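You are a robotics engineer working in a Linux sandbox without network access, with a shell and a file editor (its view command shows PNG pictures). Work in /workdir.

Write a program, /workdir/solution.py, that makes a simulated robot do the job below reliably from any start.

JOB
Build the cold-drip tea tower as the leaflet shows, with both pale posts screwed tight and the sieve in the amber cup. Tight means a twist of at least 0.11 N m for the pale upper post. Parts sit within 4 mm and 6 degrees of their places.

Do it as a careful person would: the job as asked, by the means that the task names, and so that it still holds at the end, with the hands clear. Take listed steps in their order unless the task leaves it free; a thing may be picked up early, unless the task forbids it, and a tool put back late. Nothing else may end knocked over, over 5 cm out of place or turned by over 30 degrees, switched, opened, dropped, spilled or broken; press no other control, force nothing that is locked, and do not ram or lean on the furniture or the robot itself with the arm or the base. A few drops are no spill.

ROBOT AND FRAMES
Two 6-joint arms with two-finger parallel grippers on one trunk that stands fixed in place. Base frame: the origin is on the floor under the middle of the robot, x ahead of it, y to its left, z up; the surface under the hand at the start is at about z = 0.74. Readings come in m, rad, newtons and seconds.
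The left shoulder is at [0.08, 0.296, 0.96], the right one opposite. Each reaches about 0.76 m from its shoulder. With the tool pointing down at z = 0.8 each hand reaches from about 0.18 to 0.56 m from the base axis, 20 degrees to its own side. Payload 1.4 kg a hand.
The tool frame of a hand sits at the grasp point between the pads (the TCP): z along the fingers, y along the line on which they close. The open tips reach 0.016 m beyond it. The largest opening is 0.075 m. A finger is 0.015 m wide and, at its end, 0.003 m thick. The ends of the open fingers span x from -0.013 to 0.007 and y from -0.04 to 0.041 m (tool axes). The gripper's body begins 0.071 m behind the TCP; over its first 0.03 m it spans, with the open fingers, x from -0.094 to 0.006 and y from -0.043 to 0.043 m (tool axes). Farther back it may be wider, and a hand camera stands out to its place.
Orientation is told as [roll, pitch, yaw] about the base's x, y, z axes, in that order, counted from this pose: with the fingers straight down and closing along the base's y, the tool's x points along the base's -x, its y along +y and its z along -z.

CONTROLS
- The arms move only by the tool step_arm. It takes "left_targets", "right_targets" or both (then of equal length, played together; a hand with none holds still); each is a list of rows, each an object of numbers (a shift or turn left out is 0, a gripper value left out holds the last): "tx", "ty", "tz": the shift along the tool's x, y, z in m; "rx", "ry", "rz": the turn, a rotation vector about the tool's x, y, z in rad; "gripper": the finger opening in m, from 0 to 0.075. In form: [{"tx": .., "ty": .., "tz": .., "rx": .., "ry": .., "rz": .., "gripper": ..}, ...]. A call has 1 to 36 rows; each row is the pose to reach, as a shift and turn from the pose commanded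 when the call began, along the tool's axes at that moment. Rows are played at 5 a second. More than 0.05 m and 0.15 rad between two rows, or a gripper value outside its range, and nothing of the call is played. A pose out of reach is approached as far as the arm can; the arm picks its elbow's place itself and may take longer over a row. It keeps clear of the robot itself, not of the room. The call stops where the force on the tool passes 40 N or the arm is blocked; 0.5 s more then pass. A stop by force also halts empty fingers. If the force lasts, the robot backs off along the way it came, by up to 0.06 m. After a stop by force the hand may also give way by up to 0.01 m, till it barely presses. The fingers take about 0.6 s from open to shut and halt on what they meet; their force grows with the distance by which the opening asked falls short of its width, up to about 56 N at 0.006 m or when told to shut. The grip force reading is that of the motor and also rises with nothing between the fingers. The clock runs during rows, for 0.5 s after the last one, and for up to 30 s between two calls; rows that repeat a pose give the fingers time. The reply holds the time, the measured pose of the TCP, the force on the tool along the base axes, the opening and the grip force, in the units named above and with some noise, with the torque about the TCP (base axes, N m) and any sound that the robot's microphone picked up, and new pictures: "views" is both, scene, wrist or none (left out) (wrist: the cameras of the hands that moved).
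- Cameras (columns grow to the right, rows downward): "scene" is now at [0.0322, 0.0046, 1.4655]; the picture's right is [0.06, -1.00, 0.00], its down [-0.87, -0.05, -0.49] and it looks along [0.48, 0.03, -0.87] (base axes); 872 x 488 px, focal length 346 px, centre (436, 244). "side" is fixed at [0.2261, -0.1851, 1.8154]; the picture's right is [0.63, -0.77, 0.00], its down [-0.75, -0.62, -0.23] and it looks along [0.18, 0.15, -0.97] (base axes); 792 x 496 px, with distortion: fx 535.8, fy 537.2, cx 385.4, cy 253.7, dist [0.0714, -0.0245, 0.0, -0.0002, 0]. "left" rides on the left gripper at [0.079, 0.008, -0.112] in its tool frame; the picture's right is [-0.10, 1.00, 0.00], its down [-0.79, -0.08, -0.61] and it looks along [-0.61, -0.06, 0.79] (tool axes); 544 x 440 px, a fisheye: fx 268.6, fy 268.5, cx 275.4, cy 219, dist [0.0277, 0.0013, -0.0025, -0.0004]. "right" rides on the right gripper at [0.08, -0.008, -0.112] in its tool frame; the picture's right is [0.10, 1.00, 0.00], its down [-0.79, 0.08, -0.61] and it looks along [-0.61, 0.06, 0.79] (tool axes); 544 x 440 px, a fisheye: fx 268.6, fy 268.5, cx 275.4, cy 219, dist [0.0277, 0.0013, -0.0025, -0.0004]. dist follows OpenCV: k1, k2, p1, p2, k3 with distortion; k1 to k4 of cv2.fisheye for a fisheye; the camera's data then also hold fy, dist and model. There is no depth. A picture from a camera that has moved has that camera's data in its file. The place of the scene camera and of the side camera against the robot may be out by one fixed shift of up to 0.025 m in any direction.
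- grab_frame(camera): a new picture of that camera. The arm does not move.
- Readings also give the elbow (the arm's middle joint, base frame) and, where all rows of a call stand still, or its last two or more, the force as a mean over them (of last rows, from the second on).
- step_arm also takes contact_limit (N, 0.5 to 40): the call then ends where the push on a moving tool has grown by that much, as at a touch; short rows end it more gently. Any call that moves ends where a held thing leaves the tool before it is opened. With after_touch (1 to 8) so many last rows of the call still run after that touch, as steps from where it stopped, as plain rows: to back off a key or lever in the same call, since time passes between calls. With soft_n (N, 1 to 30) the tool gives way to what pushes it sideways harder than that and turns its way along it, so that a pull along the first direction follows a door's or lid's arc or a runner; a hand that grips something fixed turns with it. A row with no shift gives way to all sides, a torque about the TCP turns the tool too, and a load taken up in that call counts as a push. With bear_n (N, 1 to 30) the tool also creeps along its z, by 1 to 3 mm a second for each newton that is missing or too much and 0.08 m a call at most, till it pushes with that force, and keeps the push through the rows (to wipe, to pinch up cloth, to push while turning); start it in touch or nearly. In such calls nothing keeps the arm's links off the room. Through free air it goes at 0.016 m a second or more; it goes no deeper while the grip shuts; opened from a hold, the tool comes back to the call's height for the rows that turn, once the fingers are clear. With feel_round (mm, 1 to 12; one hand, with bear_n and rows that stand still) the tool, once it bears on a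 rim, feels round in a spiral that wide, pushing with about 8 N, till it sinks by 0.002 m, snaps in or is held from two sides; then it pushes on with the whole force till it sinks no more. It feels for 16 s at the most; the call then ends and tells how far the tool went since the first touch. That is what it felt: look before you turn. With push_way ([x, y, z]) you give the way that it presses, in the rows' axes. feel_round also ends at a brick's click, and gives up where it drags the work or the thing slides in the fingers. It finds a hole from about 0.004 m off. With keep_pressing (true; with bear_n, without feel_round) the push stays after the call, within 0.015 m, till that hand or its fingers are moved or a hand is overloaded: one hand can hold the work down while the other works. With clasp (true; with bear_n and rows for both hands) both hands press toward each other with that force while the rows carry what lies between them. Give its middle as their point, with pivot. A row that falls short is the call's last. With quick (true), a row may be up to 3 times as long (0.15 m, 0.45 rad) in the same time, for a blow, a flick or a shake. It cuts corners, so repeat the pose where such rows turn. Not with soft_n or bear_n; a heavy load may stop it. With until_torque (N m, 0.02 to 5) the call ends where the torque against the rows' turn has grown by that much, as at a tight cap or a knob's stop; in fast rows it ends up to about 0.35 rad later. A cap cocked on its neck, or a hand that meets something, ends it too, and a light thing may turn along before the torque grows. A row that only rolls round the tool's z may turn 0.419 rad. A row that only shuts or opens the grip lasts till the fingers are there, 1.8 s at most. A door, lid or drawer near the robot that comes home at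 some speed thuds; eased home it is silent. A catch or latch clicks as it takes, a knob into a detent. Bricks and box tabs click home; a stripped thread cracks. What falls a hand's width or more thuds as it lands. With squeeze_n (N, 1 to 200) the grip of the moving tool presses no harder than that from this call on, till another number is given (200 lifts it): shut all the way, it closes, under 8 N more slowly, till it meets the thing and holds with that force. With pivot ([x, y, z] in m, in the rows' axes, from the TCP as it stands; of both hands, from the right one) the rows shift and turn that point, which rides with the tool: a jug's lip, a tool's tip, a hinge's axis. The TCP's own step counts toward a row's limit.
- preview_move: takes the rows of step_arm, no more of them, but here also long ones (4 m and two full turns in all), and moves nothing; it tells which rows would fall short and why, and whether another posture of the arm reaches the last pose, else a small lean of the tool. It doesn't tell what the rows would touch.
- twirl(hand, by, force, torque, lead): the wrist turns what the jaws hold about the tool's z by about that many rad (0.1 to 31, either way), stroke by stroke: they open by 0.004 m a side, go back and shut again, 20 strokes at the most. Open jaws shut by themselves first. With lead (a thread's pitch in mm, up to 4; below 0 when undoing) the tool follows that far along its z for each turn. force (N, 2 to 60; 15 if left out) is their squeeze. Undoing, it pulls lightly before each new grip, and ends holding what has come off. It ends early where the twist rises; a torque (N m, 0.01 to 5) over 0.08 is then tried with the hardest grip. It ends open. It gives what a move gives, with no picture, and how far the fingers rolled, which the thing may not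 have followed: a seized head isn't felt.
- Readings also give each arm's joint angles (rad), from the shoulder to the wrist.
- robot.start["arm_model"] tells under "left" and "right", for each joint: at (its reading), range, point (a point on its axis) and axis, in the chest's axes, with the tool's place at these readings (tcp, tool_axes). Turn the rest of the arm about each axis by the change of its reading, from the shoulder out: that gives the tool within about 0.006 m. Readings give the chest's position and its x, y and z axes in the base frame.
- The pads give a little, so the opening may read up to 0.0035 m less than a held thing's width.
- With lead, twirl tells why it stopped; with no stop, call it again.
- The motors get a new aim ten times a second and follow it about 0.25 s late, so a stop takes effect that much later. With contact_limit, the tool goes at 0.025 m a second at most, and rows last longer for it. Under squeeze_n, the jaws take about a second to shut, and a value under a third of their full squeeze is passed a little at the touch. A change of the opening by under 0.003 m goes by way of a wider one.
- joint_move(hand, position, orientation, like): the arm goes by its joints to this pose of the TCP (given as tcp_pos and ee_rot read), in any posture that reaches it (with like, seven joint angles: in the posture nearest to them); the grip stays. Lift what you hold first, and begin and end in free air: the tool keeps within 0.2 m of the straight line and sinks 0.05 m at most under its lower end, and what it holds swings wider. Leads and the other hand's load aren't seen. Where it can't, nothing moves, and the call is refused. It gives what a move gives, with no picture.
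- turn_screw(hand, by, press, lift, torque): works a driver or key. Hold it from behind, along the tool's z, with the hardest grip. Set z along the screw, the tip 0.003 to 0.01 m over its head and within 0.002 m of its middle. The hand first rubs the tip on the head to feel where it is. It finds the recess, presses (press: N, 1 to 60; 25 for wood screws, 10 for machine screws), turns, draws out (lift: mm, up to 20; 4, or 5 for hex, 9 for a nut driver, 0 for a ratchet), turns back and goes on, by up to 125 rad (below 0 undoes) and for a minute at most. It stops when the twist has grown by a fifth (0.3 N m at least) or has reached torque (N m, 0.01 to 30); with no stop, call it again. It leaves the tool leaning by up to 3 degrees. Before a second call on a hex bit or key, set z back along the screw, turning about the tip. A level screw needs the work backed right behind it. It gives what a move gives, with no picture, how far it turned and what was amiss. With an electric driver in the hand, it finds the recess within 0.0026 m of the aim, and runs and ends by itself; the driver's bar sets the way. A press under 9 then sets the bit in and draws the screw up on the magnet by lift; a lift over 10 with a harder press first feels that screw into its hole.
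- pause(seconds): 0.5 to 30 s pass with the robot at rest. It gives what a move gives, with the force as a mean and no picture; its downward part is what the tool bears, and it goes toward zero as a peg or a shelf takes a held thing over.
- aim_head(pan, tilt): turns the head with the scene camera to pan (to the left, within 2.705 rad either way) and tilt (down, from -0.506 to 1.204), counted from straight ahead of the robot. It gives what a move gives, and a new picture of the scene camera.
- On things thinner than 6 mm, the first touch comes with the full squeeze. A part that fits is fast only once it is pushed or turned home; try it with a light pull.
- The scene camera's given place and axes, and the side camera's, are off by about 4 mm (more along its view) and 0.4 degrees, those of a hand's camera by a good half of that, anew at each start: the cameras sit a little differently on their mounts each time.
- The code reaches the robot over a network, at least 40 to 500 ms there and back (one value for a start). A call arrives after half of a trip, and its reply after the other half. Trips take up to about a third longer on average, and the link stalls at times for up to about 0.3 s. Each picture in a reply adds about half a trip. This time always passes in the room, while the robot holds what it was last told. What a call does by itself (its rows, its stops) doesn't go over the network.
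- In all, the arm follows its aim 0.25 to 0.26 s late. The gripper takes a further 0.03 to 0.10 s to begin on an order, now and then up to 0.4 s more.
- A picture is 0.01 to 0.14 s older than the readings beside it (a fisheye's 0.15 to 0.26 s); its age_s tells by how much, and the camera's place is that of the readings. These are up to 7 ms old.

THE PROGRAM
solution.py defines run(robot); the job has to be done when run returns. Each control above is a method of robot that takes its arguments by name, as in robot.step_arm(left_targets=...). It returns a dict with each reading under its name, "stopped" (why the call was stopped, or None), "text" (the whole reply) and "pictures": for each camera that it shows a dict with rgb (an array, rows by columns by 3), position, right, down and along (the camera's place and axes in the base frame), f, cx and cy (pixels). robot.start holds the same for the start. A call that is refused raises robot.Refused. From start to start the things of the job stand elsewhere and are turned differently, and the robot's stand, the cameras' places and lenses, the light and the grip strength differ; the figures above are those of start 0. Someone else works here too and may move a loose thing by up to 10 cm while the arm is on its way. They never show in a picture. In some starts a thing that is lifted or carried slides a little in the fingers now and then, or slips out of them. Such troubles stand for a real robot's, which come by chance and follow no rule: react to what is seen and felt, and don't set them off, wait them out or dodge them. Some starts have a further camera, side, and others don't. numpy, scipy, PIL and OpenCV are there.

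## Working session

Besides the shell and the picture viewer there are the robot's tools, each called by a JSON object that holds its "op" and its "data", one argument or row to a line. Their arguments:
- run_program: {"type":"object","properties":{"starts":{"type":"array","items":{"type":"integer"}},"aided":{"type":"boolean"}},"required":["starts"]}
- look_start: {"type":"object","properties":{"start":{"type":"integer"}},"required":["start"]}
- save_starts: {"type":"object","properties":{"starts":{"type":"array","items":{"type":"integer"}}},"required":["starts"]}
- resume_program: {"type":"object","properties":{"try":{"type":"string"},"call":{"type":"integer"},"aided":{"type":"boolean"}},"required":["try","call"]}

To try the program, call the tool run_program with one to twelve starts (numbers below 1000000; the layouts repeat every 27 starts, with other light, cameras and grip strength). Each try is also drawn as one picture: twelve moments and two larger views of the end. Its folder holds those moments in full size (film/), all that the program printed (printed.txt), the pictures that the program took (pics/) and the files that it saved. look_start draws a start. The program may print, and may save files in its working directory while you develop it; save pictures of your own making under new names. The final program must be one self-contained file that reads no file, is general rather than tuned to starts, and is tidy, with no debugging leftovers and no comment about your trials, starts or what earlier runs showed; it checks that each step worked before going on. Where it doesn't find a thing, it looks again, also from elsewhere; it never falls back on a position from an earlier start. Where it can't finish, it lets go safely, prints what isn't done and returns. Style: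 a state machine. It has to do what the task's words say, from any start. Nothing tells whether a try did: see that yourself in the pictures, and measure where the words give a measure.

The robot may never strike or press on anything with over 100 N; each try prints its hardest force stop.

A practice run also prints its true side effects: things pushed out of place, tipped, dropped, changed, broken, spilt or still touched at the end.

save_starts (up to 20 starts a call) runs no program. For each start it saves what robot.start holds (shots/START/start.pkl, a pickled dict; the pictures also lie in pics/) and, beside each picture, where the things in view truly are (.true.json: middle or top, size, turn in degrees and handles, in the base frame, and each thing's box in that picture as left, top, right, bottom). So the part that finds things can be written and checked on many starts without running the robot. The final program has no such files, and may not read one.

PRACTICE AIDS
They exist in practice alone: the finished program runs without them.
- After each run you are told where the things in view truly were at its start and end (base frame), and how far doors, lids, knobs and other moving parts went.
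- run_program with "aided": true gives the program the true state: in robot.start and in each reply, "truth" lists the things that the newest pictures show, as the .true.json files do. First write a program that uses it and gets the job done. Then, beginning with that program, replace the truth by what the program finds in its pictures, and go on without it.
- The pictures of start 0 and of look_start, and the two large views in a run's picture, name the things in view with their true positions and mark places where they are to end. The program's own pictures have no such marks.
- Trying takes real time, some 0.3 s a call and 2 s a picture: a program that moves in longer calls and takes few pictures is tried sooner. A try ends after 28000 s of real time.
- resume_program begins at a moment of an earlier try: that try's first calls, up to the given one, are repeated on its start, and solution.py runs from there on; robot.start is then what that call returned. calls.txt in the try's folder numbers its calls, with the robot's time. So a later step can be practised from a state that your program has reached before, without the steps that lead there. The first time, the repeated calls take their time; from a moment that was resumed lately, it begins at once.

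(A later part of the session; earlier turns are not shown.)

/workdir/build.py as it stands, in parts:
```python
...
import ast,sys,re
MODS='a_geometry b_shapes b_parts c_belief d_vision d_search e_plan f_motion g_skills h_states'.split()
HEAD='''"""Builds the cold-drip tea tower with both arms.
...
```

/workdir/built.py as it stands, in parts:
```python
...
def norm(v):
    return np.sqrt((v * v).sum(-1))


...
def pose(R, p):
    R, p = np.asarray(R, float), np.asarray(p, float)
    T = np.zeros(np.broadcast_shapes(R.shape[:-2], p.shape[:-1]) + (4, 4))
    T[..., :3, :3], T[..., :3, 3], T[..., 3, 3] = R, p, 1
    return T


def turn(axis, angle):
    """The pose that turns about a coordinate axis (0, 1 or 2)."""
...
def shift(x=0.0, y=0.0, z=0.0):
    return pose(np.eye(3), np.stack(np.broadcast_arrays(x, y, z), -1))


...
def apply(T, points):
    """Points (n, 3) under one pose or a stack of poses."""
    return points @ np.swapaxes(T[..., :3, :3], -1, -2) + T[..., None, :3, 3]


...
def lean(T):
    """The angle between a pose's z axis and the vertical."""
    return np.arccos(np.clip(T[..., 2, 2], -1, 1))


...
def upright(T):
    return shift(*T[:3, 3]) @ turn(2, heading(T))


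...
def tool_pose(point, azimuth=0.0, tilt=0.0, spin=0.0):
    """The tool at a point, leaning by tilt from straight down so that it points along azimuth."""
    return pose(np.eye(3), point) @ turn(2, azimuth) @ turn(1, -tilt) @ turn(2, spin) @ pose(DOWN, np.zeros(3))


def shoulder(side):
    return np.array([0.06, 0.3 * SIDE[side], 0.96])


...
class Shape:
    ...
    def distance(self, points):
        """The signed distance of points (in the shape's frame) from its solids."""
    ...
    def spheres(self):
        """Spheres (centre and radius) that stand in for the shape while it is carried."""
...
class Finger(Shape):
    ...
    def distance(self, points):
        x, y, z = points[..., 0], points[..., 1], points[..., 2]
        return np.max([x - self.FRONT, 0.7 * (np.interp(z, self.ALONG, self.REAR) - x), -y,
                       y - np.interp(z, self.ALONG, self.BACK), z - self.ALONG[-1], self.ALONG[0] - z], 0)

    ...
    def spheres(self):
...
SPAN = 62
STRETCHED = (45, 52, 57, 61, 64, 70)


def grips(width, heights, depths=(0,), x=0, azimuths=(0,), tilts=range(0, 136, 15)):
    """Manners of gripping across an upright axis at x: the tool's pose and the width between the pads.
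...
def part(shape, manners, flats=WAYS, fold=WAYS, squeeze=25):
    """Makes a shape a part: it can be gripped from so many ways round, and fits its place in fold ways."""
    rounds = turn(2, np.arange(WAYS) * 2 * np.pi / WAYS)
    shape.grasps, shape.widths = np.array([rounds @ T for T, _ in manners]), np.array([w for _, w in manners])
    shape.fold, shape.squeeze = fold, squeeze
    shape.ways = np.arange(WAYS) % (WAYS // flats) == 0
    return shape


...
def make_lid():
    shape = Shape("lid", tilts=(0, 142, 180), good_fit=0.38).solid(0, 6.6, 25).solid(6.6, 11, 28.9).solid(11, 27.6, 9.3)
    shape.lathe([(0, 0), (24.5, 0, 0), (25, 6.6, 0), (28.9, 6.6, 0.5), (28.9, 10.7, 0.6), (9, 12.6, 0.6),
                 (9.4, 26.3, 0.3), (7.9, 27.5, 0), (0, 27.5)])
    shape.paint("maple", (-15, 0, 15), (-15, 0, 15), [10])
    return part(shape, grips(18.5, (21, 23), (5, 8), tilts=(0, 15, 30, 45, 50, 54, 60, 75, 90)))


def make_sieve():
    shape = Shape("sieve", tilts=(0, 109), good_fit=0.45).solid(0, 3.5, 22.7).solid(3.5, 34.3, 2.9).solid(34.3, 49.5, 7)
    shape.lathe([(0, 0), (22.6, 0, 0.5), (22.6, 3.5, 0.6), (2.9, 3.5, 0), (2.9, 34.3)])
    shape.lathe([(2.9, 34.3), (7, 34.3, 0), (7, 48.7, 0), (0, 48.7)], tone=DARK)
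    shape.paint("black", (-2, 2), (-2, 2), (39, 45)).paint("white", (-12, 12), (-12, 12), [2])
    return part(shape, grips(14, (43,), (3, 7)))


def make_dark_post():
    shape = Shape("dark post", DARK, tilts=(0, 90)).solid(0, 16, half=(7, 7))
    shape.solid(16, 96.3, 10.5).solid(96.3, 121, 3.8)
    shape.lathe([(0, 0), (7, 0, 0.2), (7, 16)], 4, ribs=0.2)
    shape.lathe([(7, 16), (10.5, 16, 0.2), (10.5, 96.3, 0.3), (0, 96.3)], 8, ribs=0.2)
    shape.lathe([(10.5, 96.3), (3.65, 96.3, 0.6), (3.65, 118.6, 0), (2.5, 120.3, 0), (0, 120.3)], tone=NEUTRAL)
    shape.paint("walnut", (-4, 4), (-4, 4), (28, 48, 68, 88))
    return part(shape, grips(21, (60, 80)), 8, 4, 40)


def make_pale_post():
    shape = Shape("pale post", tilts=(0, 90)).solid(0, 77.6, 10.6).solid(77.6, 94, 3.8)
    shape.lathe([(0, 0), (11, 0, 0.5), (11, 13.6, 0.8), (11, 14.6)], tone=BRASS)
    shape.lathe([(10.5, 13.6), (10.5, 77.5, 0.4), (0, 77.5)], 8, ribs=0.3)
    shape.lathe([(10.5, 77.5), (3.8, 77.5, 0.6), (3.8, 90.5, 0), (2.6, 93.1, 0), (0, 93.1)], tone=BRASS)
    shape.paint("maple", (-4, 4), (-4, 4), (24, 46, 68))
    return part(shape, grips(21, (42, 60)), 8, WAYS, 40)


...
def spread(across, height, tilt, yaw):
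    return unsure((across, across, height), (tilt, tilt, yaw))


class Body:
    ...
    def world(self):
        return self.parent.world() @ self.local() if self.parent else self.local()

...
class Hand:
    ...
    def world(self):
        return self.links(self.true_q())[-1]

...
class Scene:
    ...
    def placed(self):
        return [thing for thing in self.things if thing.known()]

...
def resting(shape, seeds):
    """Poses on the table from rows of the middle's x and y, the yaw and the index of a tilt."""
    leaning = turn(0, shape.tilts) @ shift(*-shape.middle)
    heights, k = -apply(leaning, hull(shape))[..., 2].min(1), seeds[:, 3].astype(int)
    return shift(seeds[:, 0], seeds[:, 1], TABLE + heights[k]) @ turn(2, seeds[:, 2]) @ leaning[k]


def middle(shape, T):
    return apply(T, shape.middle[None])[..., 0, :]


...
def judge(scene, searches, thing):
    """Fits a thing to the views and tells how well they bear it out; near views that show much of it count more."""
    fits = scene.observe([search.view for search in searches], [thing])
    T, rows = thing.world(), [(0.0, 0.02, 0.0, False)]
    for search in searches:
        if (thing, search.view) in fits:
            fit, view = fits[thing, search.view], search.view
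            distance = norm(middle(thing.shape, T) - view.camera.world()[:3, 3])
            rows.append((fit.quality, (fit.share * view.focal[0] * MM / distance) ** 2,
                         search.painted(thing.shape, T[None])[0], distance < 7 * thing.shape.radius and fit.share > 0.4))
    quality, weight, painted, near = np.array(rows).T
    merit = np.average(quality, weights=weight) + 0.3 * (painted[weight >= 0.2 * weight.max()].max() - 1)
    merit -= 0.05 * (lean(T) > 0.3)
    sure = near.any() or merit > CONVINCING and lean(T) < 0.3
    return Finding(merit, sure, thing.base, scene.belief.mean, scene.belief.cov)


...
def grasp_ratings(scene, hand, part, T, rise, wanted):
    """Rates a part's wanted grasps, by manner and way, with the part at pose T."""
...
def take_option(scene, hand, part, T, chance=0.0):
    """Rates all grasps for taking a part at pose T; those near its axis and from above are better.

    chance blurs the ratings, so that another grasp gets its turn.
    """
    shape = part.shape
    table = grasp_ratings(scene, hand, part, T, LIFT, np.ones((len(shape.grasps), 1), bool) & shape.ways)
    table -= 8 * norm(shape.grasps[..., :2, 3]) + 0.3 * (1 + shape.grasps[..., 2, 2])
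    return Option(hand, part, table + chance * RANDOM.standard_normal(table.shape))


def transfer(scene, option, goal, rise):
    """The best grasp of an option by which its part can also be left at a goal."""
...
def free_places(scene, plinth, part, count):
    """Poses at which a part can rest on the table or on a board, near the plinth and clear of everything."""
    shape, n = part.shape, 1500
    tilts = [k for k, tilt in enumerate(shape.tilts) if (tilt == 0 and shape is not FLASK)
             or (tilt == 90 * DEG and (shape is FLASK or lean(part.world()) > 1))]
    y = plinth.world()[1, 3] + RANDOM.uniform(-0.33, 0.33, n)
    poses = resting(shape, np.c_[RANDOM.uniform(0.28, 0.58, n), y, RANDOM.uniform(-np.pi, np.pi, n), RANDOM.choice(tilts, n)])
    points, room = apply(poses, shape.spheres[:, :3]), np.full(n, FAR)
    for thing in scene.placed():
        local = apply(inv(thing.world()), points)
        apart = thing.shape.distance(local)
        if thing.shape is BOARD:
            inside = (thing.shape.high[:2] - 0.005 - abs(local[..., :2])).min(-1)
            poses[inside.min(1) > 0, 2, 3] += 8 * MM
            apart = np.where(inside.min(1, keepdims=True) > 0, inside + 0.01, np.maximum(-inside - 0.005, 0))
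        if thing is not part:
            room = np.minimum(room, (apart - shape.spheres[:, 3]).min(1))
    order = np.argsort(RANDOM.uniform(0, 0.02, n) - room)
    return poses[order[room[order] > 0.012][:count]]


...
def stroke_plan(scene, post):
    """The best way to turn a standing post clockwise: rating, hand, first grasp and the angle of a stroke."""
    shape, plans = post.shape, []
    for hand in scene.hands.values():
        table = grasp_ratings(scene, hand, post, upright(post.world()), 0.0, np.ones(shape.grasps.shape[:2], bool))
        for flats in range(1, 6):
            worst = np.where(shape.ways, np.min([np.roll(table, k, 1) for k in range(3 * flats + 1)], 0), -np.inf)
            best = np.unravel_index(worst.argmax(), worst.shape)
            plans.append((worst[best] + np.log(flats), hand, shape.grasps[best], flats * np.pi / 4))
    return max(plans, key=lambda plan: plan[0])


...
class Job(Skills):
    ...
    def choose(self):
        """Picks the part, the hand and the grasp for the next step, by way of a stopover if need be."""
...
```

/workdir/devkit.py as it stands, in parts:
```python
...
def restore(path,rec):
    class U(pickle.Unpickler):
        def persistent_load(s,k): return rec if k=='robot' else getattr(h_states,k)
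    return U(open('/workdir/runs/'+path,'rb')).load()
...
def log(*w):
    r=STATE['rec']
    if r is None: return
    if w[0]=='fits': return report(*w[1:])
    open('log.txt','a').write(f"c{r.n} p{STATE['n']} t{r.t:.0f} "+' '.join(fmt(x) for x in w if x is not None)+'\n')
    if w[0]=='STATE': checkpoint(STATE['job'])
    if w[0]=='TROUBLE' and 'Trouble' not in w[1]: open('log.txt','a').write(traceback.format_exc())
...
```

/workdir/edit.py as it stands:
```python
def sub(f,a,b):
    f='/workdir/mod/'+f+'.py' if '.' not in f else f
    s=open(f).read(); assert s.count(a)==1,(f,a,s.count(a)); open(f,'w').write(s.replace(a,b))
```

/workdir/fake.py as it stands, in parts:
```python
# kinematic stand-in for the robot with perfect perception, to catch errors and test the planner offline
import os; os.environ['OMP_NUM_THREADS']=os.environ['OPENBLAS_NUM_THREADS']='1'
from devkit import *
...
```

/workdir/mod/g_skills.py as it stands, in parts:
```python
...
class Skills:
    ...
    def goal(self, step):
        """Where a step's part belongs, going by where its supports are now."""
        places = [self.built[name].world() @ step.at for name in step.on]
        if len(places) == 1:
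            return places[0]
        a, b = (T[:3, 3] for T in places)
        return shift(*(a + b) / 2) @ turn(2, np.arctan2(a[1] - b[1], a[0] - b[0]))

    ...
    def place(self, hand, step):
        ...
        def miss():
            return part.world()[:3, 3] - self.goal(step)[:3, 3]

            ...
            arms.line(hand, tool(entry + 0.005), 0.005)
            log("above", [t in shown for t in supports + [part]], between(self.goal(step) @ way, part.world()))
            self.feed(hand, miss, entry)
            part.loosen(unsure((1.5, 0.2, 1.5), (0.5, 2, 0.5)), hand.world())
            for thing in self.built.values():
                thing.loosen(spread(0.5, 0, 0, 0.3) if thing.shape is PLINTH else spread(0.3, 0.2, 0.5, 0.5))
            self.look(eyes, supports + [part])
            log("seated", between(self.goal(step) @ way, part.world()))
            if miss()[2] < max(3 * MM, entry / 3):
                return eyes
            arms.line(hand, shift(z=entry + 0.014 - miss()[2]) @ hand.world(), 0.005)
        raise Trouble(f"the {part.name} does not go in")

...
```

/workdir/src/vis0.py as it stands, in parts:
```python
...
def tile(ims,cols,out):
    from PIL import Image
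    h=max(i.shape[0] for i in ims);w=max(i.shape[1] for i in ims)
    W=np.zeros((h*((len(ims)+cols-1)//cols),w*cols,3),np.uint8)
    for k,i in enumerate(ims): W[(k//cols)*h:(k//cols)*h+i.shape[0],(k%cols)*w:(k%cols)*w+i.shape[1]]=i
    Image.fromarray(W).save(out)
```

View /workdir/tmp/m.png

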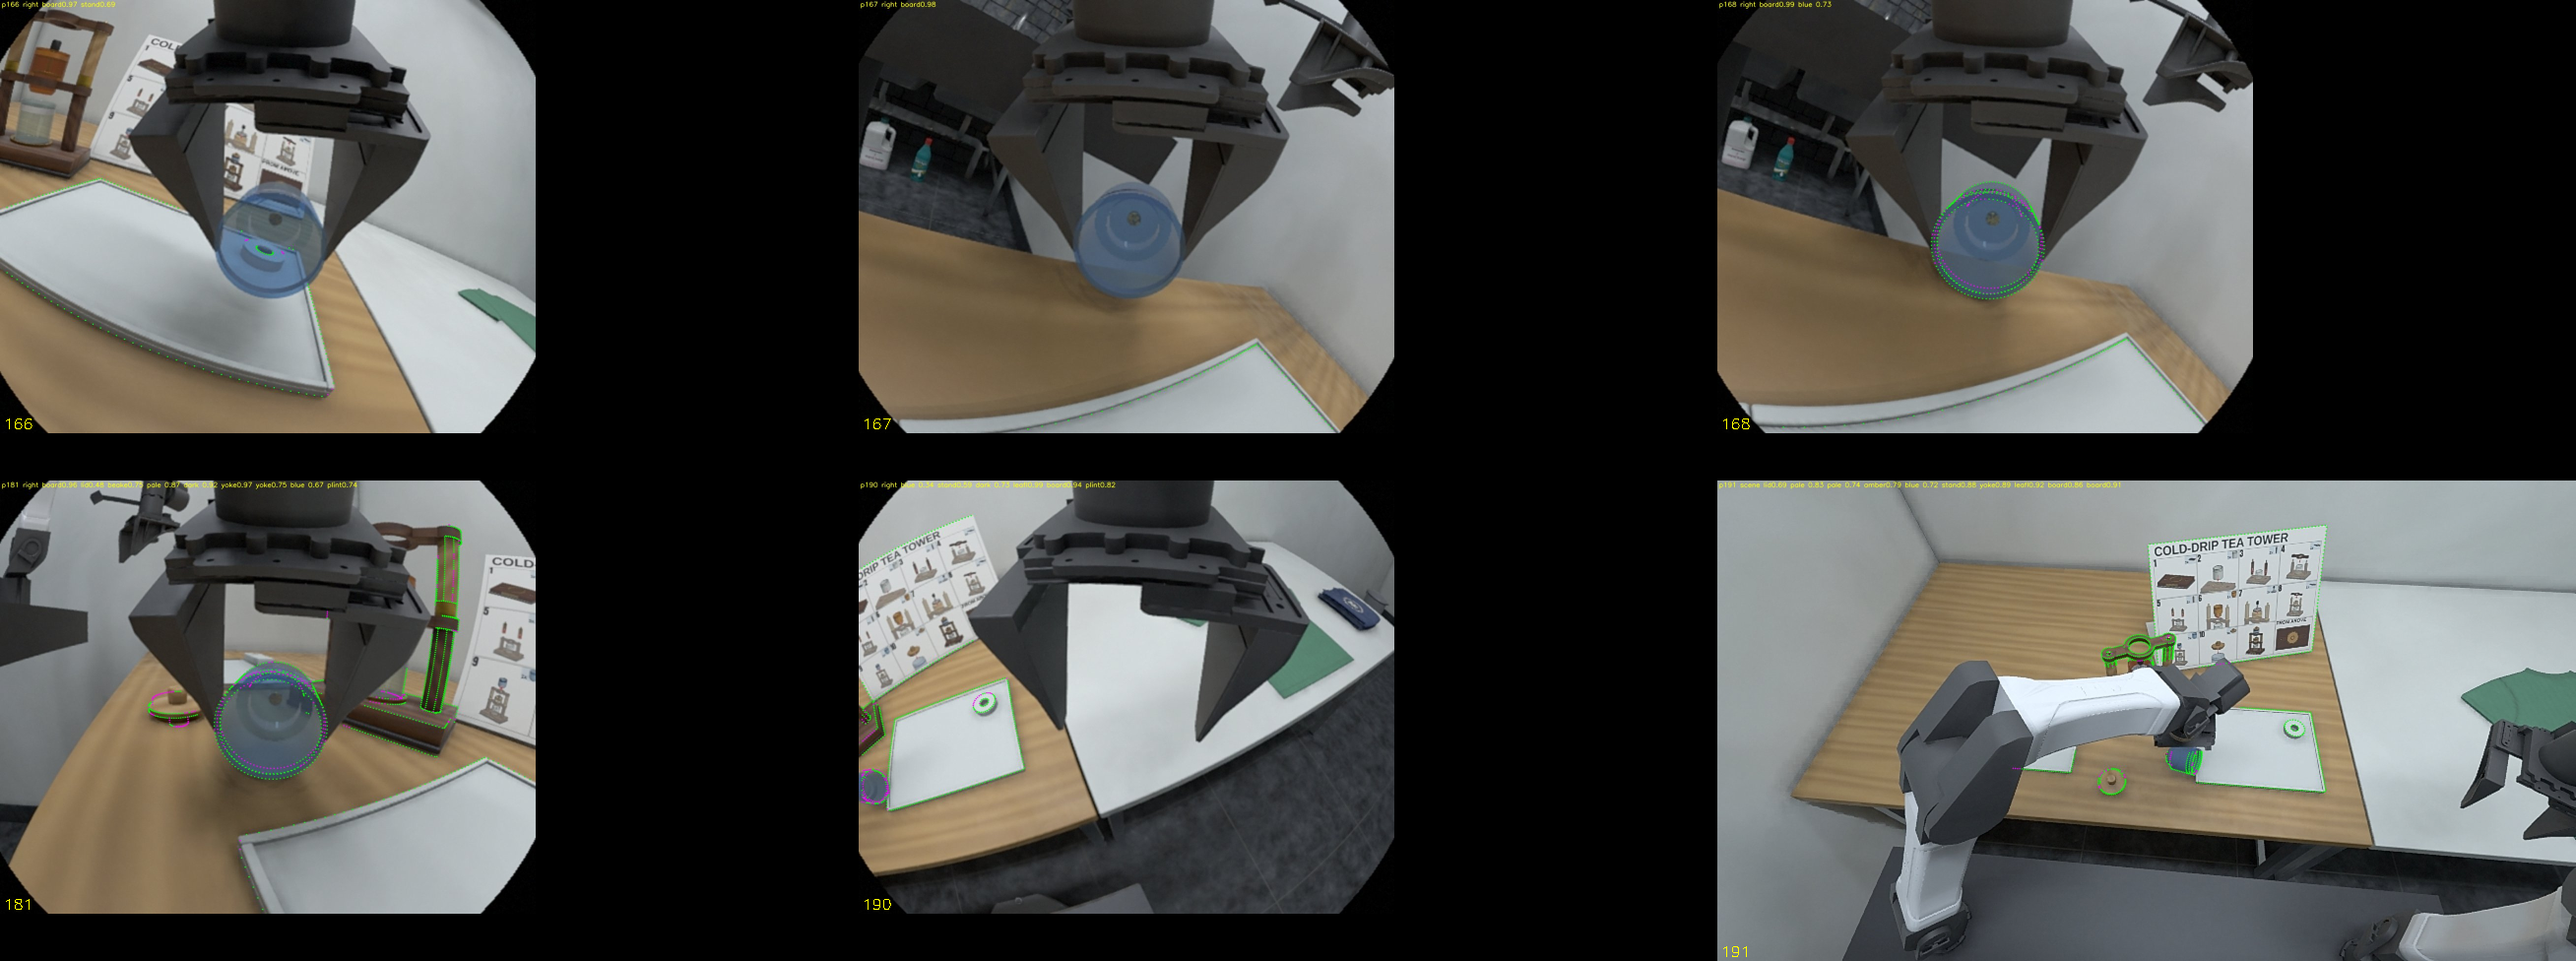

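```bash
cd /workdir; grep -h "find lid" runs/027_start432/log.txt; echo; for f in runs/02[4567]_start*/log.txt; do awk -v f=$f '/in hand/{gsub(/[()]/,""); if($7>$6-0.005) print f,$0}' $f; done | cut -c1-150; echo; grep -h "find " runs/02[4567]_start*/log.txt | awk '$NF+0>12' | cut -c1-120; echo; grep -h short runs/027*/log.txt | wc -l; cat dev.py | head -40
```

```text
c7 p0 t8 find lid 0.61 False ([0.356 0.106 0.753] 0.0521)
c13 p3 t48 find lid 0.567 False ([0.354 0.105 0.754] 0.0717)
c19 p6 t72 find lid 0.609 True ([0.355 0.105 0.745] 176)
c803 p207 t1559 find lid 0.72 True ([0.353 0.104 0.754] 0.0145)

runs/024_start74/log.txt c29 p10 t74 in hand 0.571 0.571
runs/024_start80/log.txt c482 p129 t993 in hand 0.24 0.445
runs/025_start57/log.txt c42 p18 t153 in hand 0.273 0.51

c7 p0 t9 find blue flask 0.531 False ([0.582 -0.153 0.771] 43.8)
c12 p3 t46 find blue flask 0.666 True ([0.572 -0.155 0.770] 49.4)
c12 p3 t46 find lid 0.612 False ([0.320 -0.237 0.743] 173)
c7 p0 t9 find blue flask 0.518 False ([0.208 -0.109 0.766] 89.4)
c13 p3 t49 find blue flask 0.568 True ([0.212 -0.114 0.768] 89.4)
c627 p162 t1128 find blue flask 0.457 True ([0.210 -0.111 0.769] 90.2)
c640 p169 t1186 find blue flask 0.608 True ([0.211 -0.112 0.768] 89.4)
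c647 p173 t1210 find blue flask 0.598 True ([0.211 -0.111 0.768] 89.3)
c654 p177 t1229 find blue flask 0.605 True ([0.211 -0.111 0.768] 89.1)
c661 p181 t1250 find blue flask 0.604 True ([0.211 -0.111 0.768] 89.4)
c668 p185 t1270 find blue flask 0.613 True ([0.211 -0.111 0.768] 89.2)
c675 p189 t1290 find blue flask 0.606 True ([0.211 -0.111 0.768] 89.3)
c682 p193 t1312 find blue flask 0.611 True ([0.211 -0.111 0.768] 89.4)
c689 p197 t1338 find blue flask 0.61 True ([0.211 -0.111 0.768] 89.4)
c696 p201 t1358 find blue flask 0.61 True ([0.211 -0.111 0.768] 89.3)
c703 p205 t1375 find blue flask 0.613 True ([0.211 -0.111 0.768] 89.3)
c710 p209 t1396 find blue flask 0.62 True ([0.211 -0.111 0.768] 89.4)
c717 p213 t1412 find blue flask 0.618 True ([0.211 -0.111 0.768] 89.6)
c7 p0 t7 find lid 0.557 False ([0.644 -0.253 0.740] 174)
c7 p0 t9 find blue flask 0.65 False ([0.527 -0.438 0.765] 90.5)
c13 p3 t46 find blue flask 0.622 True ([0.522 -0.438 0.768] 89.9)
c7 p0 t8 find blue flask 0.576 False ([0.208 -0.116 0.767] 89.7)
c12 p3 t43 find blue flask 0.574 True ([0.207 -0.115 0.767] 90.3)
c628 p166 t1212 find blue flask 0.635 True ([0.204 -0.116 0.769] 90)
c7 p0 t8 find blue flask 0.647 False ([0.438 -0.283 0.771] 90.2)
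c13 p3 t48 find blue flask 0.697 True ([0.433 -0.284 0.774] 89.9)
c19 p6 t72 find lid 0.609 True ([0.355 0.105 0.745] 176)
c745 p189 t1458 find blue flask 0.551 True ([0.411 -0.040 0.771] 75.2)

92
# development helpers
import sys; sys.path.insert(0,'/workdir/mod')
from d_vision import *
import pickle,time,json
from PIL import Image
np.set_printoptions(precision=2,suppress=True,linewidth=200)
def overlay(view,fits,scale=2,crop=None,size=None,label='',gamma=.75):
    im=cv2.resize((255*(view.rgb/255.)**gamma).astype(np.uint8),None,fx=scale,fy=scale,interpolation=cv2.INTER_CUBIC)
    for f in fits:
        for u,g in zip(f.pixels,f.found):
            if np.all(np.abs(u)<2000): cv2.circle(im,tuple(np.round(((u+.5)*scale-.5)*16).astype(int)),13,(0,255,0) if g>.4 else (255,0,255),-1,cv2.LINE_AA,4)
    if size is not None and fits:
        c=(fits[0].pixels.min(0)+fits[0].pixels.max(0))/2 if crop is None else np.array(crop)
        im=cv2.getRectSubPix(im,(int(size[0]*scale),int(size[1]*scale)),tuple(map(float,np.round(c*scale)+.5)))
    if view.fisheye is not None: im=np.ascontiguousarray(im[::-1,::-1])
    cv2.putText(im,label,(3,13),0,.45,(255,255,0),1,cv2.LINE_AA)
    return im
def tile(ims,cols,out='/workdir/tmp/m.png'):
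    h=max(i.shape[0] for i in ims);w=max(i.shape[1] for i in ims)
    W=np.zeros((h*((len(ims)+cols-1)//cols),w*cols,3),np.uint8)
    for k,i in enumerate(ims): W[(k//cols)*h:(k//cols)*h+i.shape[0],(k%cols)*w:(k%cols)*w+i.shape[1]]=i
    Image.fromarray(W).save(out)
def param_terms(match,fit,make,par,free,reach=2.0):
    """normal equations over (move6, params) for one match"""
    eye=apply(inv(match.start),match.camera[None,:3,3])[0]
    base=make(**par).edges(eye); idx=np.array([np.argmin(np.abs(base[:,:9]-r[:9]).sum(1)) for r in match.rows])
    px,n,J=match.layout(fit.move); off,clear=match.offsets(px,n,reach); T=nudge(match.start,fit.move)
    Jn=(n[...,None]*J).sum(1); cols=[]
    for k in free:
        for e in (1e-4,-1e-4):
            rows=cached(make,par,k,e).edges(eye)
            if len(rows)==len(base) and np.abs(rows[:,:3]-base[:,:3]).max()<1e-5: break
        cols.append(((((rows[idx,:3]-base[idx,:3])@T[:3,:3].T)*Jn[:,:3]).sum(1)/e) if len(rows)==len(base) else np.zeros(len(idx)))
    Jf=np.column_stack([Jn]+cols); w=match.weight*clear/(1+(off/(reach*.5))**2)**2/.35**2/(1+match.weight.sum()/60)
    return Jf.T@(w[:,None]*Jf),Jf.T@(w*(off+Jn@fit.move))
_c={}
def cached(make,par,k,e):
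    key=(make,tuple(par.items()),k,e)
    if key not in _c:
        if len(_c)>300: _c.clear()
```

```bash
cd /workdir; cat > lie.py <<'EOF'
# planner feasibility for parts that lie anyhow: python3 lie.py NAME tiltindex n
import os; os.environ['OMP_NUM_THREADS']=os.environ['OPENBLAS_NUM_THREADS']='1'
from devkit import *
name,ti,n=sys.argv[1],int(sys.argv[2]),int(sys.argv[3]); rng=np.random.default_rng(1); out=[]
runs=sorted(glob.glob('runs/02[67]_start*'))
for i in range(n):
    run=runs[i%len(runs)]; L=[l for l in open(run+'/log.txt') if 'STATE TAKE '+name in l]
    j=restore(run[5:]+'/ck/'+L[0].split()[0][1:]+'.pkl',None); part=j.plan.part; shape=part.shape; sc=j.scene
    a,b=middle(shape,part.world()),j.built['plinth'].world()[:3,3]
    for _ in range(999):
        p=a+(b-a)*rng.uniform(0,.8)+rng.normal(0,.03,3); T=resting(shape,np.array([[p[0],p[1],rng.uniform(-3.14,3.14),ti]]))[0]
        pts=apply(T,shape.spheres[:,:3]); on=[t for t in sc.placed() if t.shape is BOARD and (t.shape.distance(apply(inv(t.world()),pts*[1,1,0]+[0,0,.744]))<0).all()]
        if on: T=shift(z=.008)@T; pts=apply(T,shape.spheres[:,:3])
        if p[0]>.2 and all((t.shape.distance(apply(inv(t.world()),pts))-shape.spheres[:,3]).min()>-.002 for t in sc.placed() if t is not part): break
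    part.put(T,spread(1,1,1,1)); j.glance=lambda:0; res='X'; t0=time.process_time()
    for f in (0,3):
        j.failures=f
        try: j.choose(); res=('d' if j.stopover is None else 's')+'%.1f'%j.plan.rating+'!'*(f>0); break
        except Trouble as e: pass
    if res=='X': res+='(%.2f,%.2f,%s)'%(p[0],p[1],max(take_option(sc,h,part,T).ratings.max() for h in j.hands)>-99)
    out.append(res)
print(name,shape.tilts[ti]/DEG,' '.join(out),'cpu %.0f'%time.process_time())
EOF
(python3 lie.py "first dark" 1 8; python3 lie.py "first pale" 1 8; python3 lie.py beaker 1 12) & (python3 lie.py sieve 1 8; python3 lie.py amber 1 12;  python3 lie.py blue 1 12); wait
```

```text
first dark 90.0 d-0.5 d-0.5 d-0.5 d-0.5 d-0.5 d-0.5 d-0.5 d-0.5 cpu 2
first pale 90.0 d-0.5 d-0.5 d-0.5 d-0.5 d-0.5 d-0.5 d-0.5 d-0.5 cpu 2
sieve 109.0 X(0.51,-0.31,True) X(0.55,-0.16,True) X(0.30,-0.05,False) X(0.58,-0.16,False) X(0.57,0.05,False) X(0.38,-0.05,False) X(0.29,-0.22,True) X(0.46,-0.13,True) cpu 9
beaker 90.0 d-0.9 X(0.51,0.01,False) d-0.5 d-0.8 s-0.8 d-1.1 X(0.60,-0.08,False) d-1.1 d-0.9 d-1.1 d-0.6 s-1.4 cpu 13
amber 90.0 d-0.6 d-1.4 s-3.5! s-0.9! d-1.8 d-0.9 d-0.6 d-0.9 X(0.55,0.05,False) s-0.6 X(0.58,0.03,False) d-0.7 cpu 18
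blue 90.0 d-0.9 d-1.2 d-1.8 d-0.8 d-0.7 d-1.0 s-1.5 d-1.0 d-0.7 d-0.6 d-0.9 d-0.6 cpu 8
```

```bash
cd /workdir; cp -r mod mod_run027; python3 - <<'EOF'
from edit import sub
sub('b_parts','return part(shape, grips(21, (60, 80)), 8, 4, 40)','return part(shape, grips(21, (60, 80)) + grips(21, (60, 80), (9,), tilts=LYING), 8, 4, 40)')
sub('b_parts','return part(shape, grips(21, (42, 60)), 8, WAYS, 40)','return part(shape, grips(21, (42, 60)) + grips(21, (42, 60), (9,), tilts=LYING), 8, WAYS, 40)')
sub('b_parts','grips(14, (43,), (3, 7)))','grips(14, (43,), (3, 7)) + grips(14, (42,), (10,), tilts=LYING))')
sub('b_parts','''STRETCHED = (45, 52, 57, 61, 64, 70)
''','''# Tilts of the tool against a part's axis, for parts at the end of the arm's reach and for thin parts that lie flat.
STRETCHED, LYING = (45, 52, 57, 61, 64, 70), (35, 45, 55, 65, 75, 90, 105, 120, 135)
''')
sub('b_parts','''    return part(shape, grips(18.5, (21, 23), (5, 8), tilts=(0, 15, 30, 45, 50, 54, 60, 75, 90)))''',
'''    by_knob = grips(18.5, (21, 23), (5, 8), tilts=(0, 15, 30, 45, 50, 54, 60, 75, 90))
    return part(shape, by_knob + grips(57.8, (12,), (8,), tilts=(95, 105, 115, 125, 145, 165)))''')
sub('b_parts','''    shape.fold, shape.squeeze = fold, squeeze
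''','''    shape.fold, shape.squeeze = fold, squeeze
    shape.awkward = 8 * norm(shape.grasps[..., :2, 3]) + 0.3 * (1 + shape.grasps[..., 2, 2])
''')
sub('b_parts','''    """Makes a shape a part: it can be gripped from so many ways round, and fits its place in fold ways."""''',
'''    """Makes a shape a part: it can be gripped from so many ways round, and fits its place in fold ways.

    A grasp is the more awkward, the farther it is from the part's axis and from pointing down along it.
    """''')
sub('e_plan','''    """Rates all grasps for taking a part at pose T; those near its axis and from above are better.

    chance blurs the ratings, so that another grasp gets its turn.
    """''','''    """Rates all grasps for taking a part at pose T; chance blurs the ratings, so that another grasp gets its turn."""''')
sub('e_plan','''    table -= 8 * norm(shape.grasps[..., :2, 3]) + 0.3 * (1 + shape.grasps[..., 2, 2])
    return Option(hand, part, table + chance''','''    return Option(hand, part, table - shape.awkward + chance''')
sub('e_plan','''upright(post.world()), 0.0, np.ones(shape.grasps.shape[:2], bool))''','''upright(post.world()), 0.0, norm(shape.grasps[..., :2, 3]) < MM)''')
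sub('e_plan','''    tilts = [k for k, tilt in enumerate(shape.tilts) if (tilt == 0 and shape is not FLASK)
             or (tilt == 90 * DEG and (shape is FLASK or lean(part.world()) > 1))]
''','''    tilts = [0] * (shape is not FLASK) + [1] * (shape is FLASK or shape is not YOKE and lean(part.world()) > 1)
''')
sub('g_skills','''            if miss()[2] < max(3 * MM, entry / 3):''','''            if miss()[2] < (max(3 * MM, entry / 3) if entry else 12 * MM):''')
sub('d_search','''    merit -= 0.05 * (lean(T) > 0.3)
''','''    merit -= 0.05 * (lean(T) > 0.3) + 0.05 * (lean(T) > 2.8)
''')
EOF
(python3 lie.py "second dark" 1 16; python3 lie.py "second pale" 1 16; python3 lie.py lid 2 8) & (python3 lie.py sieve 1 16; python3 lie.py lid 1 12); wait
```

```text
Traceback (most recent call last):
  File "/workdir/lie.py", line 18, in <module>
    try: j.choose(); res=('d' if j.stopover is None else 's')+'%.1f'%j.plan.rating+'!'*(f>0); break
         ~~~~~~~~^^
  File "/workdir/mod/h_states.py", line 96, in choose
    for T in free_places(scene, self.built["plinth"], option.part, 24):
             ~~~~~~~~~~~^^^^^^^^^^^^^^^^^^^^^^^^^^^^^^^^^^^^^^^^^^^^^^
  File "/workdir/mod/e_plan.py", line 227, in free_places
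    tilts = [0] * (shape is not FLASK) + [1] * (shape is FLASK or shape is not YOKE and lean(part.world()) > 1)
                                         ~~~~^~~~~~~~~~~~~~~~~~~~~~~~~~~~~~~~~~~~~~~~~~~~~~~~~~~~~~~~~~~~~~~~~~
TypeError: can't multiply sequence by non-int of type 'numpy.bool'
Traceback (most recent call last):
  File "/workdir/lie.py", line 18, in <module>
    try: j.choose(); res=('d' if j.stopover is None else 's')+'%.1f'%j.plan.rating+'!'*(f>0); break
         ~~~~~~~~^^
  File "/workdir/mod/h_states.py", line 96, in choose
    for T in free_places(scene, self.built["plinth"], option.part, 24):
             ~~~~~~~~~~~^^^^^^^^^^^^^^^^^^^^^^^^^^^^^^^^^^^^^^^^^^^^^^
  File "/workdir/mod/e_plan.py", line 227, in free_places
    tilts = [0] * (shape is not FLASK) + [1] * (shape is FLASK or shape is not YOKE and lean(part.world()) > 1)
                                         ~~~~^~~~~~~~~~~~~~~~~~~~~~~~~~~~~~~~~~~~~~~~~~~~~~~~~~~~~~~~~~~~~~~~~~
TypeError: can't multiply sequence by non-int of type 'numpy.bool'
Traceback (most recent call last):
  File "/workdir/lie.py", line 18, in <module>
    try: j.choose(); res=('d' if j.stopover is None else 's')+'%.1f'%j.plan.rating+'!'*(f>0); break
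         ~~~~~~~~^^
  File "/workdir/mod/h_states.py", line 96, in choose
    for T in free_places(scene, self.built["plinth"], option.part, 24):
             ~~~~~~~~~~~^^^^^^^^^^^^^^^^^^^^^^^^^^^^^^^^^^^^^^^^^^^^^^
  File "/workdir/mod/e_plan.py", line 227, in free_places
    tilts = [0] * (shape is not FLASK) + [1] * (shape is FLASK or shape is not YOKE and lean(part.world()) > 1)
                                         ~~~~^~~~~~~~~~~~~~~~~~~~~~~~~~~~~~~~~~~~~~~~~~~~~~~~~~~~~~~~~~~~~~~~~~
TypeError: can't multiply sequence by non-int of type 'numpy.bool'
Traceback (most recent call last):
  File "/workdir/lie.py", line 18, in <module>
    try: j.choose(); res=('d' if j.stopover is None else 's')+'%.1f'%j.plan.rating+'!'*(f>0); break
         ~~~~~~~~^^
  File "/workdir/mod/h_states.py", line 96, in choose
    for T in free_places(scene, self.built["plinth"], option.part, 24):
             ~~~~~~~~~~~^^^^^^^^^^^^^^^^^^^^^^^^^^^^^^^^^^^^^^^^^^^^^^
  File "/workdir/mod/e_plan.py", line 227, in free_places
    tilts = [0] * (shape is not FLASK) + [1] * (shape is FLASK or shape is not YOKE and lean(part.world()) > 1)
                                         ~~~~^~~~~~~~~~~~~~~~~~~~~~~~~~~~~~~~~~~~~~~~~~~~~~~~~~~~~~~~~~~~~~~~~~
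TypeError: can't multiply sequence by non-int of type 'numpy.bool'
Traceback (most recent call last):
  File "/workdir/lie.py", line 18, in <module>
    try: j.choose(); res=('d' if j.stopover is None else 's')+'%.1f'%j.plan.rating+'!'*(f>0); break
         ~~~~~~~~^^
  File "/workdir/mod/h_states.py", line 96, in choose
    for T in free_places(scene, self.built["plinth"], option.part, 24):
             ~~~~~~~~~~~^^^^^^^^^^^^^^^^^^^^^^^^^^^^^^^^^^^^^^^^^^^^^^
  File "/workdir/mod/e_plan.py", line 227, in free_places
    tilts = [0] * (shape is not FLASK) + [1] * (shape is FLASK or shape is not YOKE and lean(part.world()) > 1)
                                         ~~~~^~~~~~~~~~~~~~~~~~~~~~~~~~~~~~~~~~~~~~~~~~~~~~~~~~~~~~~~~~~~~~~~~~
TypeError: can't multiply sequence by non-int of type 'numpy.bool'
```

```bash
cd /workdir; python3 - <<'EOF'
from edit import sub
sub('e_plan','''    tilts = [0] * (shape is not FLASK) + [1] * (shape is FLASK or shape is not YOKE and lean(part.world()) > 1)
''','''    tilts = [1] if shape is FLASK else [0, 1] if lean(part.world()) > 1 and shape is not YOKE else [0]
''')
EOF
(python3 lie.py "second dark" 1 16; python3 lie.py "second pale" 1 16; python3 lie.py lid 2 8) 2>&1 & (python3 lie.py sieve 1 16; python3 lie.py lid 1 12) 2>&1; wait
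```

```text
second dark 90.0 s-3.0 s-4.5 X(0.35,0.27,False) s-2.8 X(0.67,0.33,False) X(0.45,0.25,False) X(0.41,0.16,False) s-2.6 s-1.1 s-2.9! s-1.2 s-1.8 d-1.1 X(0.48,0.21,True) X(0.40,0.20,True) X(0.41,0.22,False) cpu 12
second pale 90.0 X(0.48,0.07,False) s-1.1 d-1.9 d-0.8 X(0.60,0.28,False) s-1.3 s-1.1 d-1.1 d-1.1 d-0.9 X(0.50,0.11,False) s-1.1 d-0.6 d-1.1 d-1.1 d-0.6 cpu 5
sieve 109.0 s-1.9 s-1.2 X(0.30,-0.05,False) X(0.58,-0.16,False) X(0.57,0.05,False) X(0.38,-0.05,True) d-1.9 s-1.5 s-1.2 s-1.3 d-2.5 s-1.0 s-1.8 s-1.2! X(0.30,-0.04,True) s-1.7 cpu 27
lid 180.0 X(0.60,-0.14,True) X(0.37,-0.08,True) X(0.35,-0.19,True) X(0.45,-0.20,True) s-1.3! X(0.25,-0.15,True) X(0.64,-0.21,True) X(0.30,0.07,True) cpu 46
lid 142.0 X(0.60,-0.14,True) X(0.37,-0.08,True) X(0.35,-0.19,True) X(0.45,-0.20,True) X(0.56,0.06,True) X(0.25,-0.15,True) X(0.64,-0.21,False) X(0.30,0.07,True) X(0.41,0.08,True) X(0.39,-0.47,True) X(0.38,-0.22,True) X(0.44,0.11,True) cpu 76
```

```bash
cd /workdir; cat > an34.py <<'EOF'
import os; os.environ['OMP_NUM_THREADS']=os.environ['OPENBLAS_NUM_THREADS']='1'
from devkit import *
run,name,ti,x,y=sys.argv[1],sys.argv[2],int(sys.argv[3]),float(sys.argv[4]),float(sys.argv[5])
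L=[l for l in open('runs/'+run+'/log.txt') if 'STATE TAKE '+name in l]
j=restore(run+'/ck/'+L[0].split()[0][1:]+'.pkl',None); part=j.plan.part; shape=part.shape; sc=j.scene
G=shape.grasps[:,0]; t=np.round(lean(G@pose(DOWN,np.zeros(3)))/DEG); step=j.todo[0]
lab=['%d%s%s'%(t[i],'cb'[int(G[i,2,0]>0)],'*'*(norm(G[i,:2,3])>.001)) for i in range(len(G))]
def show(r):
    d={}
    for l,v in zip(lab,r.max(1)): d[l]=max(d.get(l,-99),v)
    return ' '.join('%s:%.1f'%kv for kv in d.items() if kv[1]>-99)
for h in j.hands: print('place',h.side,show(grasp_ratings(sc,h,part,j.goal(step),step.entry+.02,np.ones(shape.grasps.shape[:2],bool)&shape.ways)))
sc.things=[t for t in sc.things if t is part]
for yaw in range(0,360,45):
    T=resting(shape,np.array([[x,y,yaw*DEG,ti]]))[0]; part.put(T,spread(1,1,1,1))
    for h in j.hands: print('top toward',np.round(T[:2,2],1),h.side,show(take_option(sc,h,part,T).ratings+shape.awkward))
EOF
python3 an34.py 026_start119 "second dark" 1 .42 .2;  python3 an34.py 026_start119 "lid" 1 .42 -.1 | head -10
```

```text
Traceback (most recent call last):
  File "/workdir/an34.py", line 7, in <module>
    lab=['%d%s%s'%(t[i],'cb'[int(G[i,2,0]>0)],'*'*(norm(G[i,:2,3])>.001)) for i in range(len(G))]
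                                              ~~~^^~~~~~~~~~~~~~~~~~~~~~
TypeError: can't multiply sequence by non-int of type 'numpy.bool'
Traceback (most recent call last):
  File "/workdir/an34.py", line 7, in <module>
    lab=['%d%s%s'%(t[i],'cb'[int(G[i,2,0]>0)],'*'*(norm(G[i,:2,3])>.001)) for i in range(len(G))]
                                              ~~~^^~~~~~~~~~~~~~~~~~~~~~
TypeError: can't multiply sequence by non-int of type 'numpy.bool'
```

```bash
cd /workdir; sed -i "s/'\*'\*(norm(G\[i,:2,3\])>.001)/'*'*int(norm(G[i,:2,3])>.001)/" an34.py; python3 an34.py 026_start119 "second dark" 1 .42 .2;  python3 an34.py 026_start119 "lid" 1 .42 -.1 | head -10
```

```text
place left 0c:-0.6 15c:-0.3 15b:-0.5 30c:-0.2 45c:-0.2 60c:-0.2 75c:-1.0 35c*:-0.2 45c*:-0.1 55c*:-0.1 65c*:-0.1 75c*:-0.6
place right 15c:-0.6 15b:-1.0 30c:-0.2 30b:-0.6 45c:-0.2 45b:-0.8 60c:-0.2 75c:-1.0 35c*:-0.2 35b*:-0.7 45c*:-0.2 45b*:-1.0 55c*:-0.1 65c*:-0.1 75c*:-0.5
top toward [ 0. -1.] left 55c*:-1.1 65c*:-0.5 75c*:-0.4 75b*:-1.1 90c*:-0.3 90b*:-0.6 105c*:-0.3 105b*:-0.5 120c*:-0.3 120b*:-0.6 135c*:-0.7
top toward [ 0. -1.] right 45b*:-0.7 55b*:-0.6
top toward [ 0.7 -0.7] left 75c*:-0.6 90c*:-0.4 105c*:-0.3 120c*:-0.3 135c*:-0.7
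top toward [ 0.7 -0.7] right 
top toward [ 1. -0.] left 75c*:-0.8 90c*:-0.4 105c*:-0.3 120c*:-0.3 135c*:-0.7
top toward [ 1. -0.] right 
top toward [0.7 0.7] left 65c*:-0.7 75c*:-0.5 90c*:-0.3 90b*:-1.6 105c*:-0.3 105b*:-0.9 120c*:-0.3 120b*:-0.8 135c*:-0.6
top toward [0.7 0.7] right 120c*:-1.3 135c*:-0.7
top toward [0. 1.] left 45b*:-0.7 55c*:-0.8 55b*:-0.3 65c*:-0.5 65b*:-0.3 75c*:-0.5 75b*:-0.3 90c*:-0.5 90b*:-0.3 105c*:-0.8 105b*:-0.4 120b*:-0.7
top toward [0. 1.] right 135c*:-0.8
top toward [-0.7  0.7] left 45b*:-0.7 55b*:-0.3 65b*:-0.3 75b*:-0.3 90b*:-0.3 105b*:-0.5
top toward [-0.7  0.7] right 
top toward [-1.  0.] left 45b*:-0.8 55b*:-0.3 65b*:-0.3 75b*:-0.3 90b*:-0.3 105b*:-0.6
top toward [-1.  0.] right 45b*:-1.4
top toward [-0.7 -0.7] left 45b*:-0.6 55c*:-0.9 55b*:-0.3 65c*:-0.6 65b*:-0.3 75c*:-0.7 75b*:-0.3 90c*:-1.2 90b*:-0.3 105b*:-0.4 120b*:-0.9
top toward [-0.7 -0.7] right 45b*:-0.7 55b*:-0.4
place left 45c*:-0.2 45b*:-1.4 50c*:-0.2 50b*:-1.1 54c*:-0.2 54b*:-1.2 60c*:-0.1 75c*:-0.1 90c*:-0.2 95c*:-0.6
place right 30c*:-0.5 45c*:-0.2 45b*:-1.2 50c*:-0.2 50b*:-1.2 54c*:-0.2 54b*:-1.2 60c*:-0.1 75c*:-0.1 90c*:-0.2 95c*:-0.7
top toward [ 0.  -0.6] left 145c*:-1.1 165c*:-0.3 165b:-1.9
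top toward [ 0.  -0.6] right 95b*:-0.5 105c*:-0.6 105b*:-0.1 115c*:-0.4 115b*:-0.1 125c*:-0.4 125b*:-0.1 145c*:-0.5 145b*:-0.2 165b:-0.7
top toward [ 0.4 -0.4] left 165c*:-0.2 165b:-1.9
top toward [ 0.4 -0.4] right 115c*:-0.3 115b*:-0.6 125c*:-0.2 125b*:-0.4 145c*:-0.2 145b*:-0.3 165c*:-0.2 165b:-0.2
top toward [ 0.6 -0. ] left 145c*:-0.8 165c*:-0.3 165b:-1.1
top toward [ 0.6 -0. ] right 125c*:-0.5 145c*:-0.2 165c*:-0.1 165b:-2.0
top toward [0.4 0.4] left 95b*:-0.7 105b*:-0.3 115c*:-0.4 115b*:-0.3 125c*:-0.4 125b*:-0.3 145c*:-0.6 145b*:-0.6
top toward [0.4 0.4] right 145c*:-0.2 165c*:-0.1 165b:-2.1
```

```bash
cd /workdir; python3 - <<'EOF'
from edit import sub
sub('b_parts','''def grips(width, heights, depths=(0,), x=0, azimuths=(0,), tilts=range(0, 136, 15)):
    """Manners of gripping across an upright axis at x: the tool's pose and the width between the pads.

    The axis crosses the pads at the given height, and by the given depth beyond the grasp point.
    """
    return [(tool_pose((x * MM, 0, z * MM), azimuth * DEG, tilt * DEG, spin) @ shift(-depth * MM / 3, 0, -depth * MM),
             width * MM)
''','''def grips(width, heights, depths=(0,), x=0, azimuths=(0,), tilts=range(0, 136, 15), cost=0.0):
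    """Manners of gripping across an upright axis at x: the tool's pose, the width between the pads and a cost.

    The axis crosses the pads at the given height, and by the given depth beyond the grasp point.
    """
    return [(tool_pose((x * MM, 0, z * MM), azimuth * DEG, tilt * DEG, spin) @ shift(-depth * MM / 3, 0, -depth * MM),
             width * MM, cost)
''')
sub('b_parts','''def part(shape, manners, flats''','''def fingertips(width, heights, depth=9, tilts=(35, 45, 55, 65, 75, 90, 105, 120, 135)):
    """Manners of gripping that reach a part which lies fallen over on the table."""
    return grips(width, heights, (depth,), tilts=tilts, cost=0.5)


def part(shape, manners, flats''')
sub('b_parts','''    A grasp is the more awkward, the farther it is from the part's axis and from pointing down along it.
''','''    A grasp costs the more, the farther it is from the part's axis and from pointing down along it.
''')
sub('b_parts','''    shape.grasps, shape.widths = np.array([rounds @ T for T, _ in manners]), np.array([w for _, w in manners])
''','''    poses, shape.widths, costs = map(np.array, zip(*manners))
    shape.grasps = rounds @ poses[:, None]
''')
sub('b_parts','''    shape.fold, shape.squeeze = fold, squeeze
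    shape.awkward = 8 * norm(shape.grasps[..., :2, 3]) + 0.3 * (1 + shape.grasps[..., 2, 2])
''','''    shape.costs = (costs + 8 * norm(poses[:, :2, 3]) + 0.3 * (1 + poses[:, 2, 2]))[:, None]
    shape.fold, shape.squeeze = fold, squeeze
''')
sub('e_plan','shape.awkward','shape.costs')
sub('b_parts','grips(21, (60, 80), (9,), tilts=LYING)','fingertips(21, (26, 45, 64, 78, 89))')
sub('b_parts','grips(21, (42, 60), (9,), tilts=LYING)','fingertips(21, (24, 40, 56, 70))')
sub('b_parts','grips(14, (42,), (10,), tilts=LYING))','fingertips(14, (42,), 10) + fingertips(45.4, (2,)))')
sub('b_parts','''# Tilts of the tool against a part's axis, for parts at the end of the arm's reach and for thin parts that lie flat.
STRETCHED, LYING = (45, 52, 57, 61, 64, 70), (35, 45, 55, 65, 75, 90, 105, 120, 135)
''','''# Tilts of the tool, in degrees, for parts at the end of the arm's reach.
STRETCHED = (45, 52, 57, 61, 64, 70)
''')
sub('b_parts','grips(57.8, (12,), (8,), tilts=(95, 105, 115, 125, 145, 165)))','fingertips(57.8, (9,), 5, (90, 97, 104, 111)))')
sub('b_parts','tilts=(0, 142, 180)','tilts=(0, 65, 142)')
sub('d_search',''' + 0.05 * (lean(T) > 2.8)''','')
sub('h_states','''            option = max(options, key=lambda option: option.ratings.max())
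            for T in free_places(scene, self.built["plinth"], option.part, 24):
                plan = transfer(scene, option, T, 0.02)
''','''            able = [option for option in options if np.isfinite(option.ratings.max())]
            part = max(options, key=lambda option: option.ratings.max()).part
            for T in free_places(scene, self.built["plinth"], part, 32 * bool(able)):
                plan = max((transfer(scene, o, T, 0.02) for o in able if o.part is part), key=lambda plan: plan.rating)
''')
EOF
sed -i 's/+shape.awkward/+shape.costs/' an34.py
(python3 lie.py "second dark" 1 16; python3 lie.py "second pale" 1 16) 2>&1 & (python3 lie.py sieve 1 16; python3 lie.py lid 2 8) 2>&1; wait
```

```text
second dark 90.0 s-1.6 s-4.4 s-2.2 d-2.9 X(0.67,0.33,False) d-4.0! d-2.4! s-1.7 s-1.6 s-1.6 d-1.3 s-2.9 d-1.5 X(0.48,0.21,True) X(0.40,0.20,True) X(0.41,0.22,False) cpu 26
second pale 90.0 X(0.48,0.07,False) s-1.5 d-1.7 d-1.2 X(0.60,0.28,False) d-1.7 d-2.1 d-1.5 d-1.4 d-1.4 X(0.50,0.11,False) s-1.8 d-1.1 d-1.6 d-1.6 d-1.1 cpu 11
sieve 109.0 s-1.2 s-1.0 X(0.30,-0.05,True) s-1.6! s-1.8 s-1.7 d-2.4 s-1.3 s-1.1 s-1.3 d-3.0 s-1.1 s-1.3 s-4.2 s-3.0! s-3.1 cpu 85
lid 142.0 s-1.8 s-1.3 s-2.6 X(0.45,-0.20,False) s-3.3! s-2.2 X(0.64,-0.21,False) X(0.30,0.07,False) cpu 17
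```

```bash
cd /workdir; cat >> lie.py <<'EOF'
if ims: tile(ims,4)
EOF
python3 - <<'EOF'
s=open('/workdir/lie.py').read()
s=s.replace("out=[]\n","""out=[]; ims=[]
def top(sc,part):
    g=np.stack(np.meshgrid(np.arange(.8,.1,-.002),np.arange(.6,-.4,-.002),indexing='ij'),-1); im=np.zeros(g.shape[:2]+(3,),np.uint8)
    for z in (.744,.7495,.755,.762,.78,.82):
        P=np.dstack([g,np.full(g.shape[:2],z)]).reshape(-1,3)
        for t in sc.placed():
            m=(t.shape.distance(apply(inv(t.world()),P))<0).reshape(g.shape[:2]); im[m]=(255,0,0) if t is part else int(60+min(195,(z-.744)*4000))
    for h in sc.hands.values(): cv2.circle(im,(int((.6-shoulder(h.side)[1])/.002),345),5,(0,255,0),-1)
    u=apply(part.world(),np.array([[0,0,part.shape.high[2]]]))[0]; cv2.circle(im,(int((.6-u[1])/.002),int((.8-u[0])/.002)),3,(255,255,0),-1)
    return im
""").replace("    out.append(res)","    out.append(res)\n    if res[0]=='X' and len(sys.argv)>4: ims.append(top(sc,part))")
open('/workdir/lie.py','w').write(s)
EOF
python3 lie.py "second dark" 1 28 show
```

```text
second dark 90.0 s-1.6 s-4.4 s-2.2 d-2.9 X(0.67,0.33,False) d-4.0! d-2.4! s-1.7 s-1.6 s-1.6 d-1.3 s-2.9 d-1.5 X(0.48,0.21,True) X(0.40,0.20,True) X(0.41,0.22,False) s-2.0 X(0.34,0.22,False) s-3.5! s-2.3 s-1.5 s-1.9 X(0.51,0.21,False) s-1.2 X(0.46,0.09,False) X(0.45,0.21,True) s-2.7 s-1.8 cpu 70
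```

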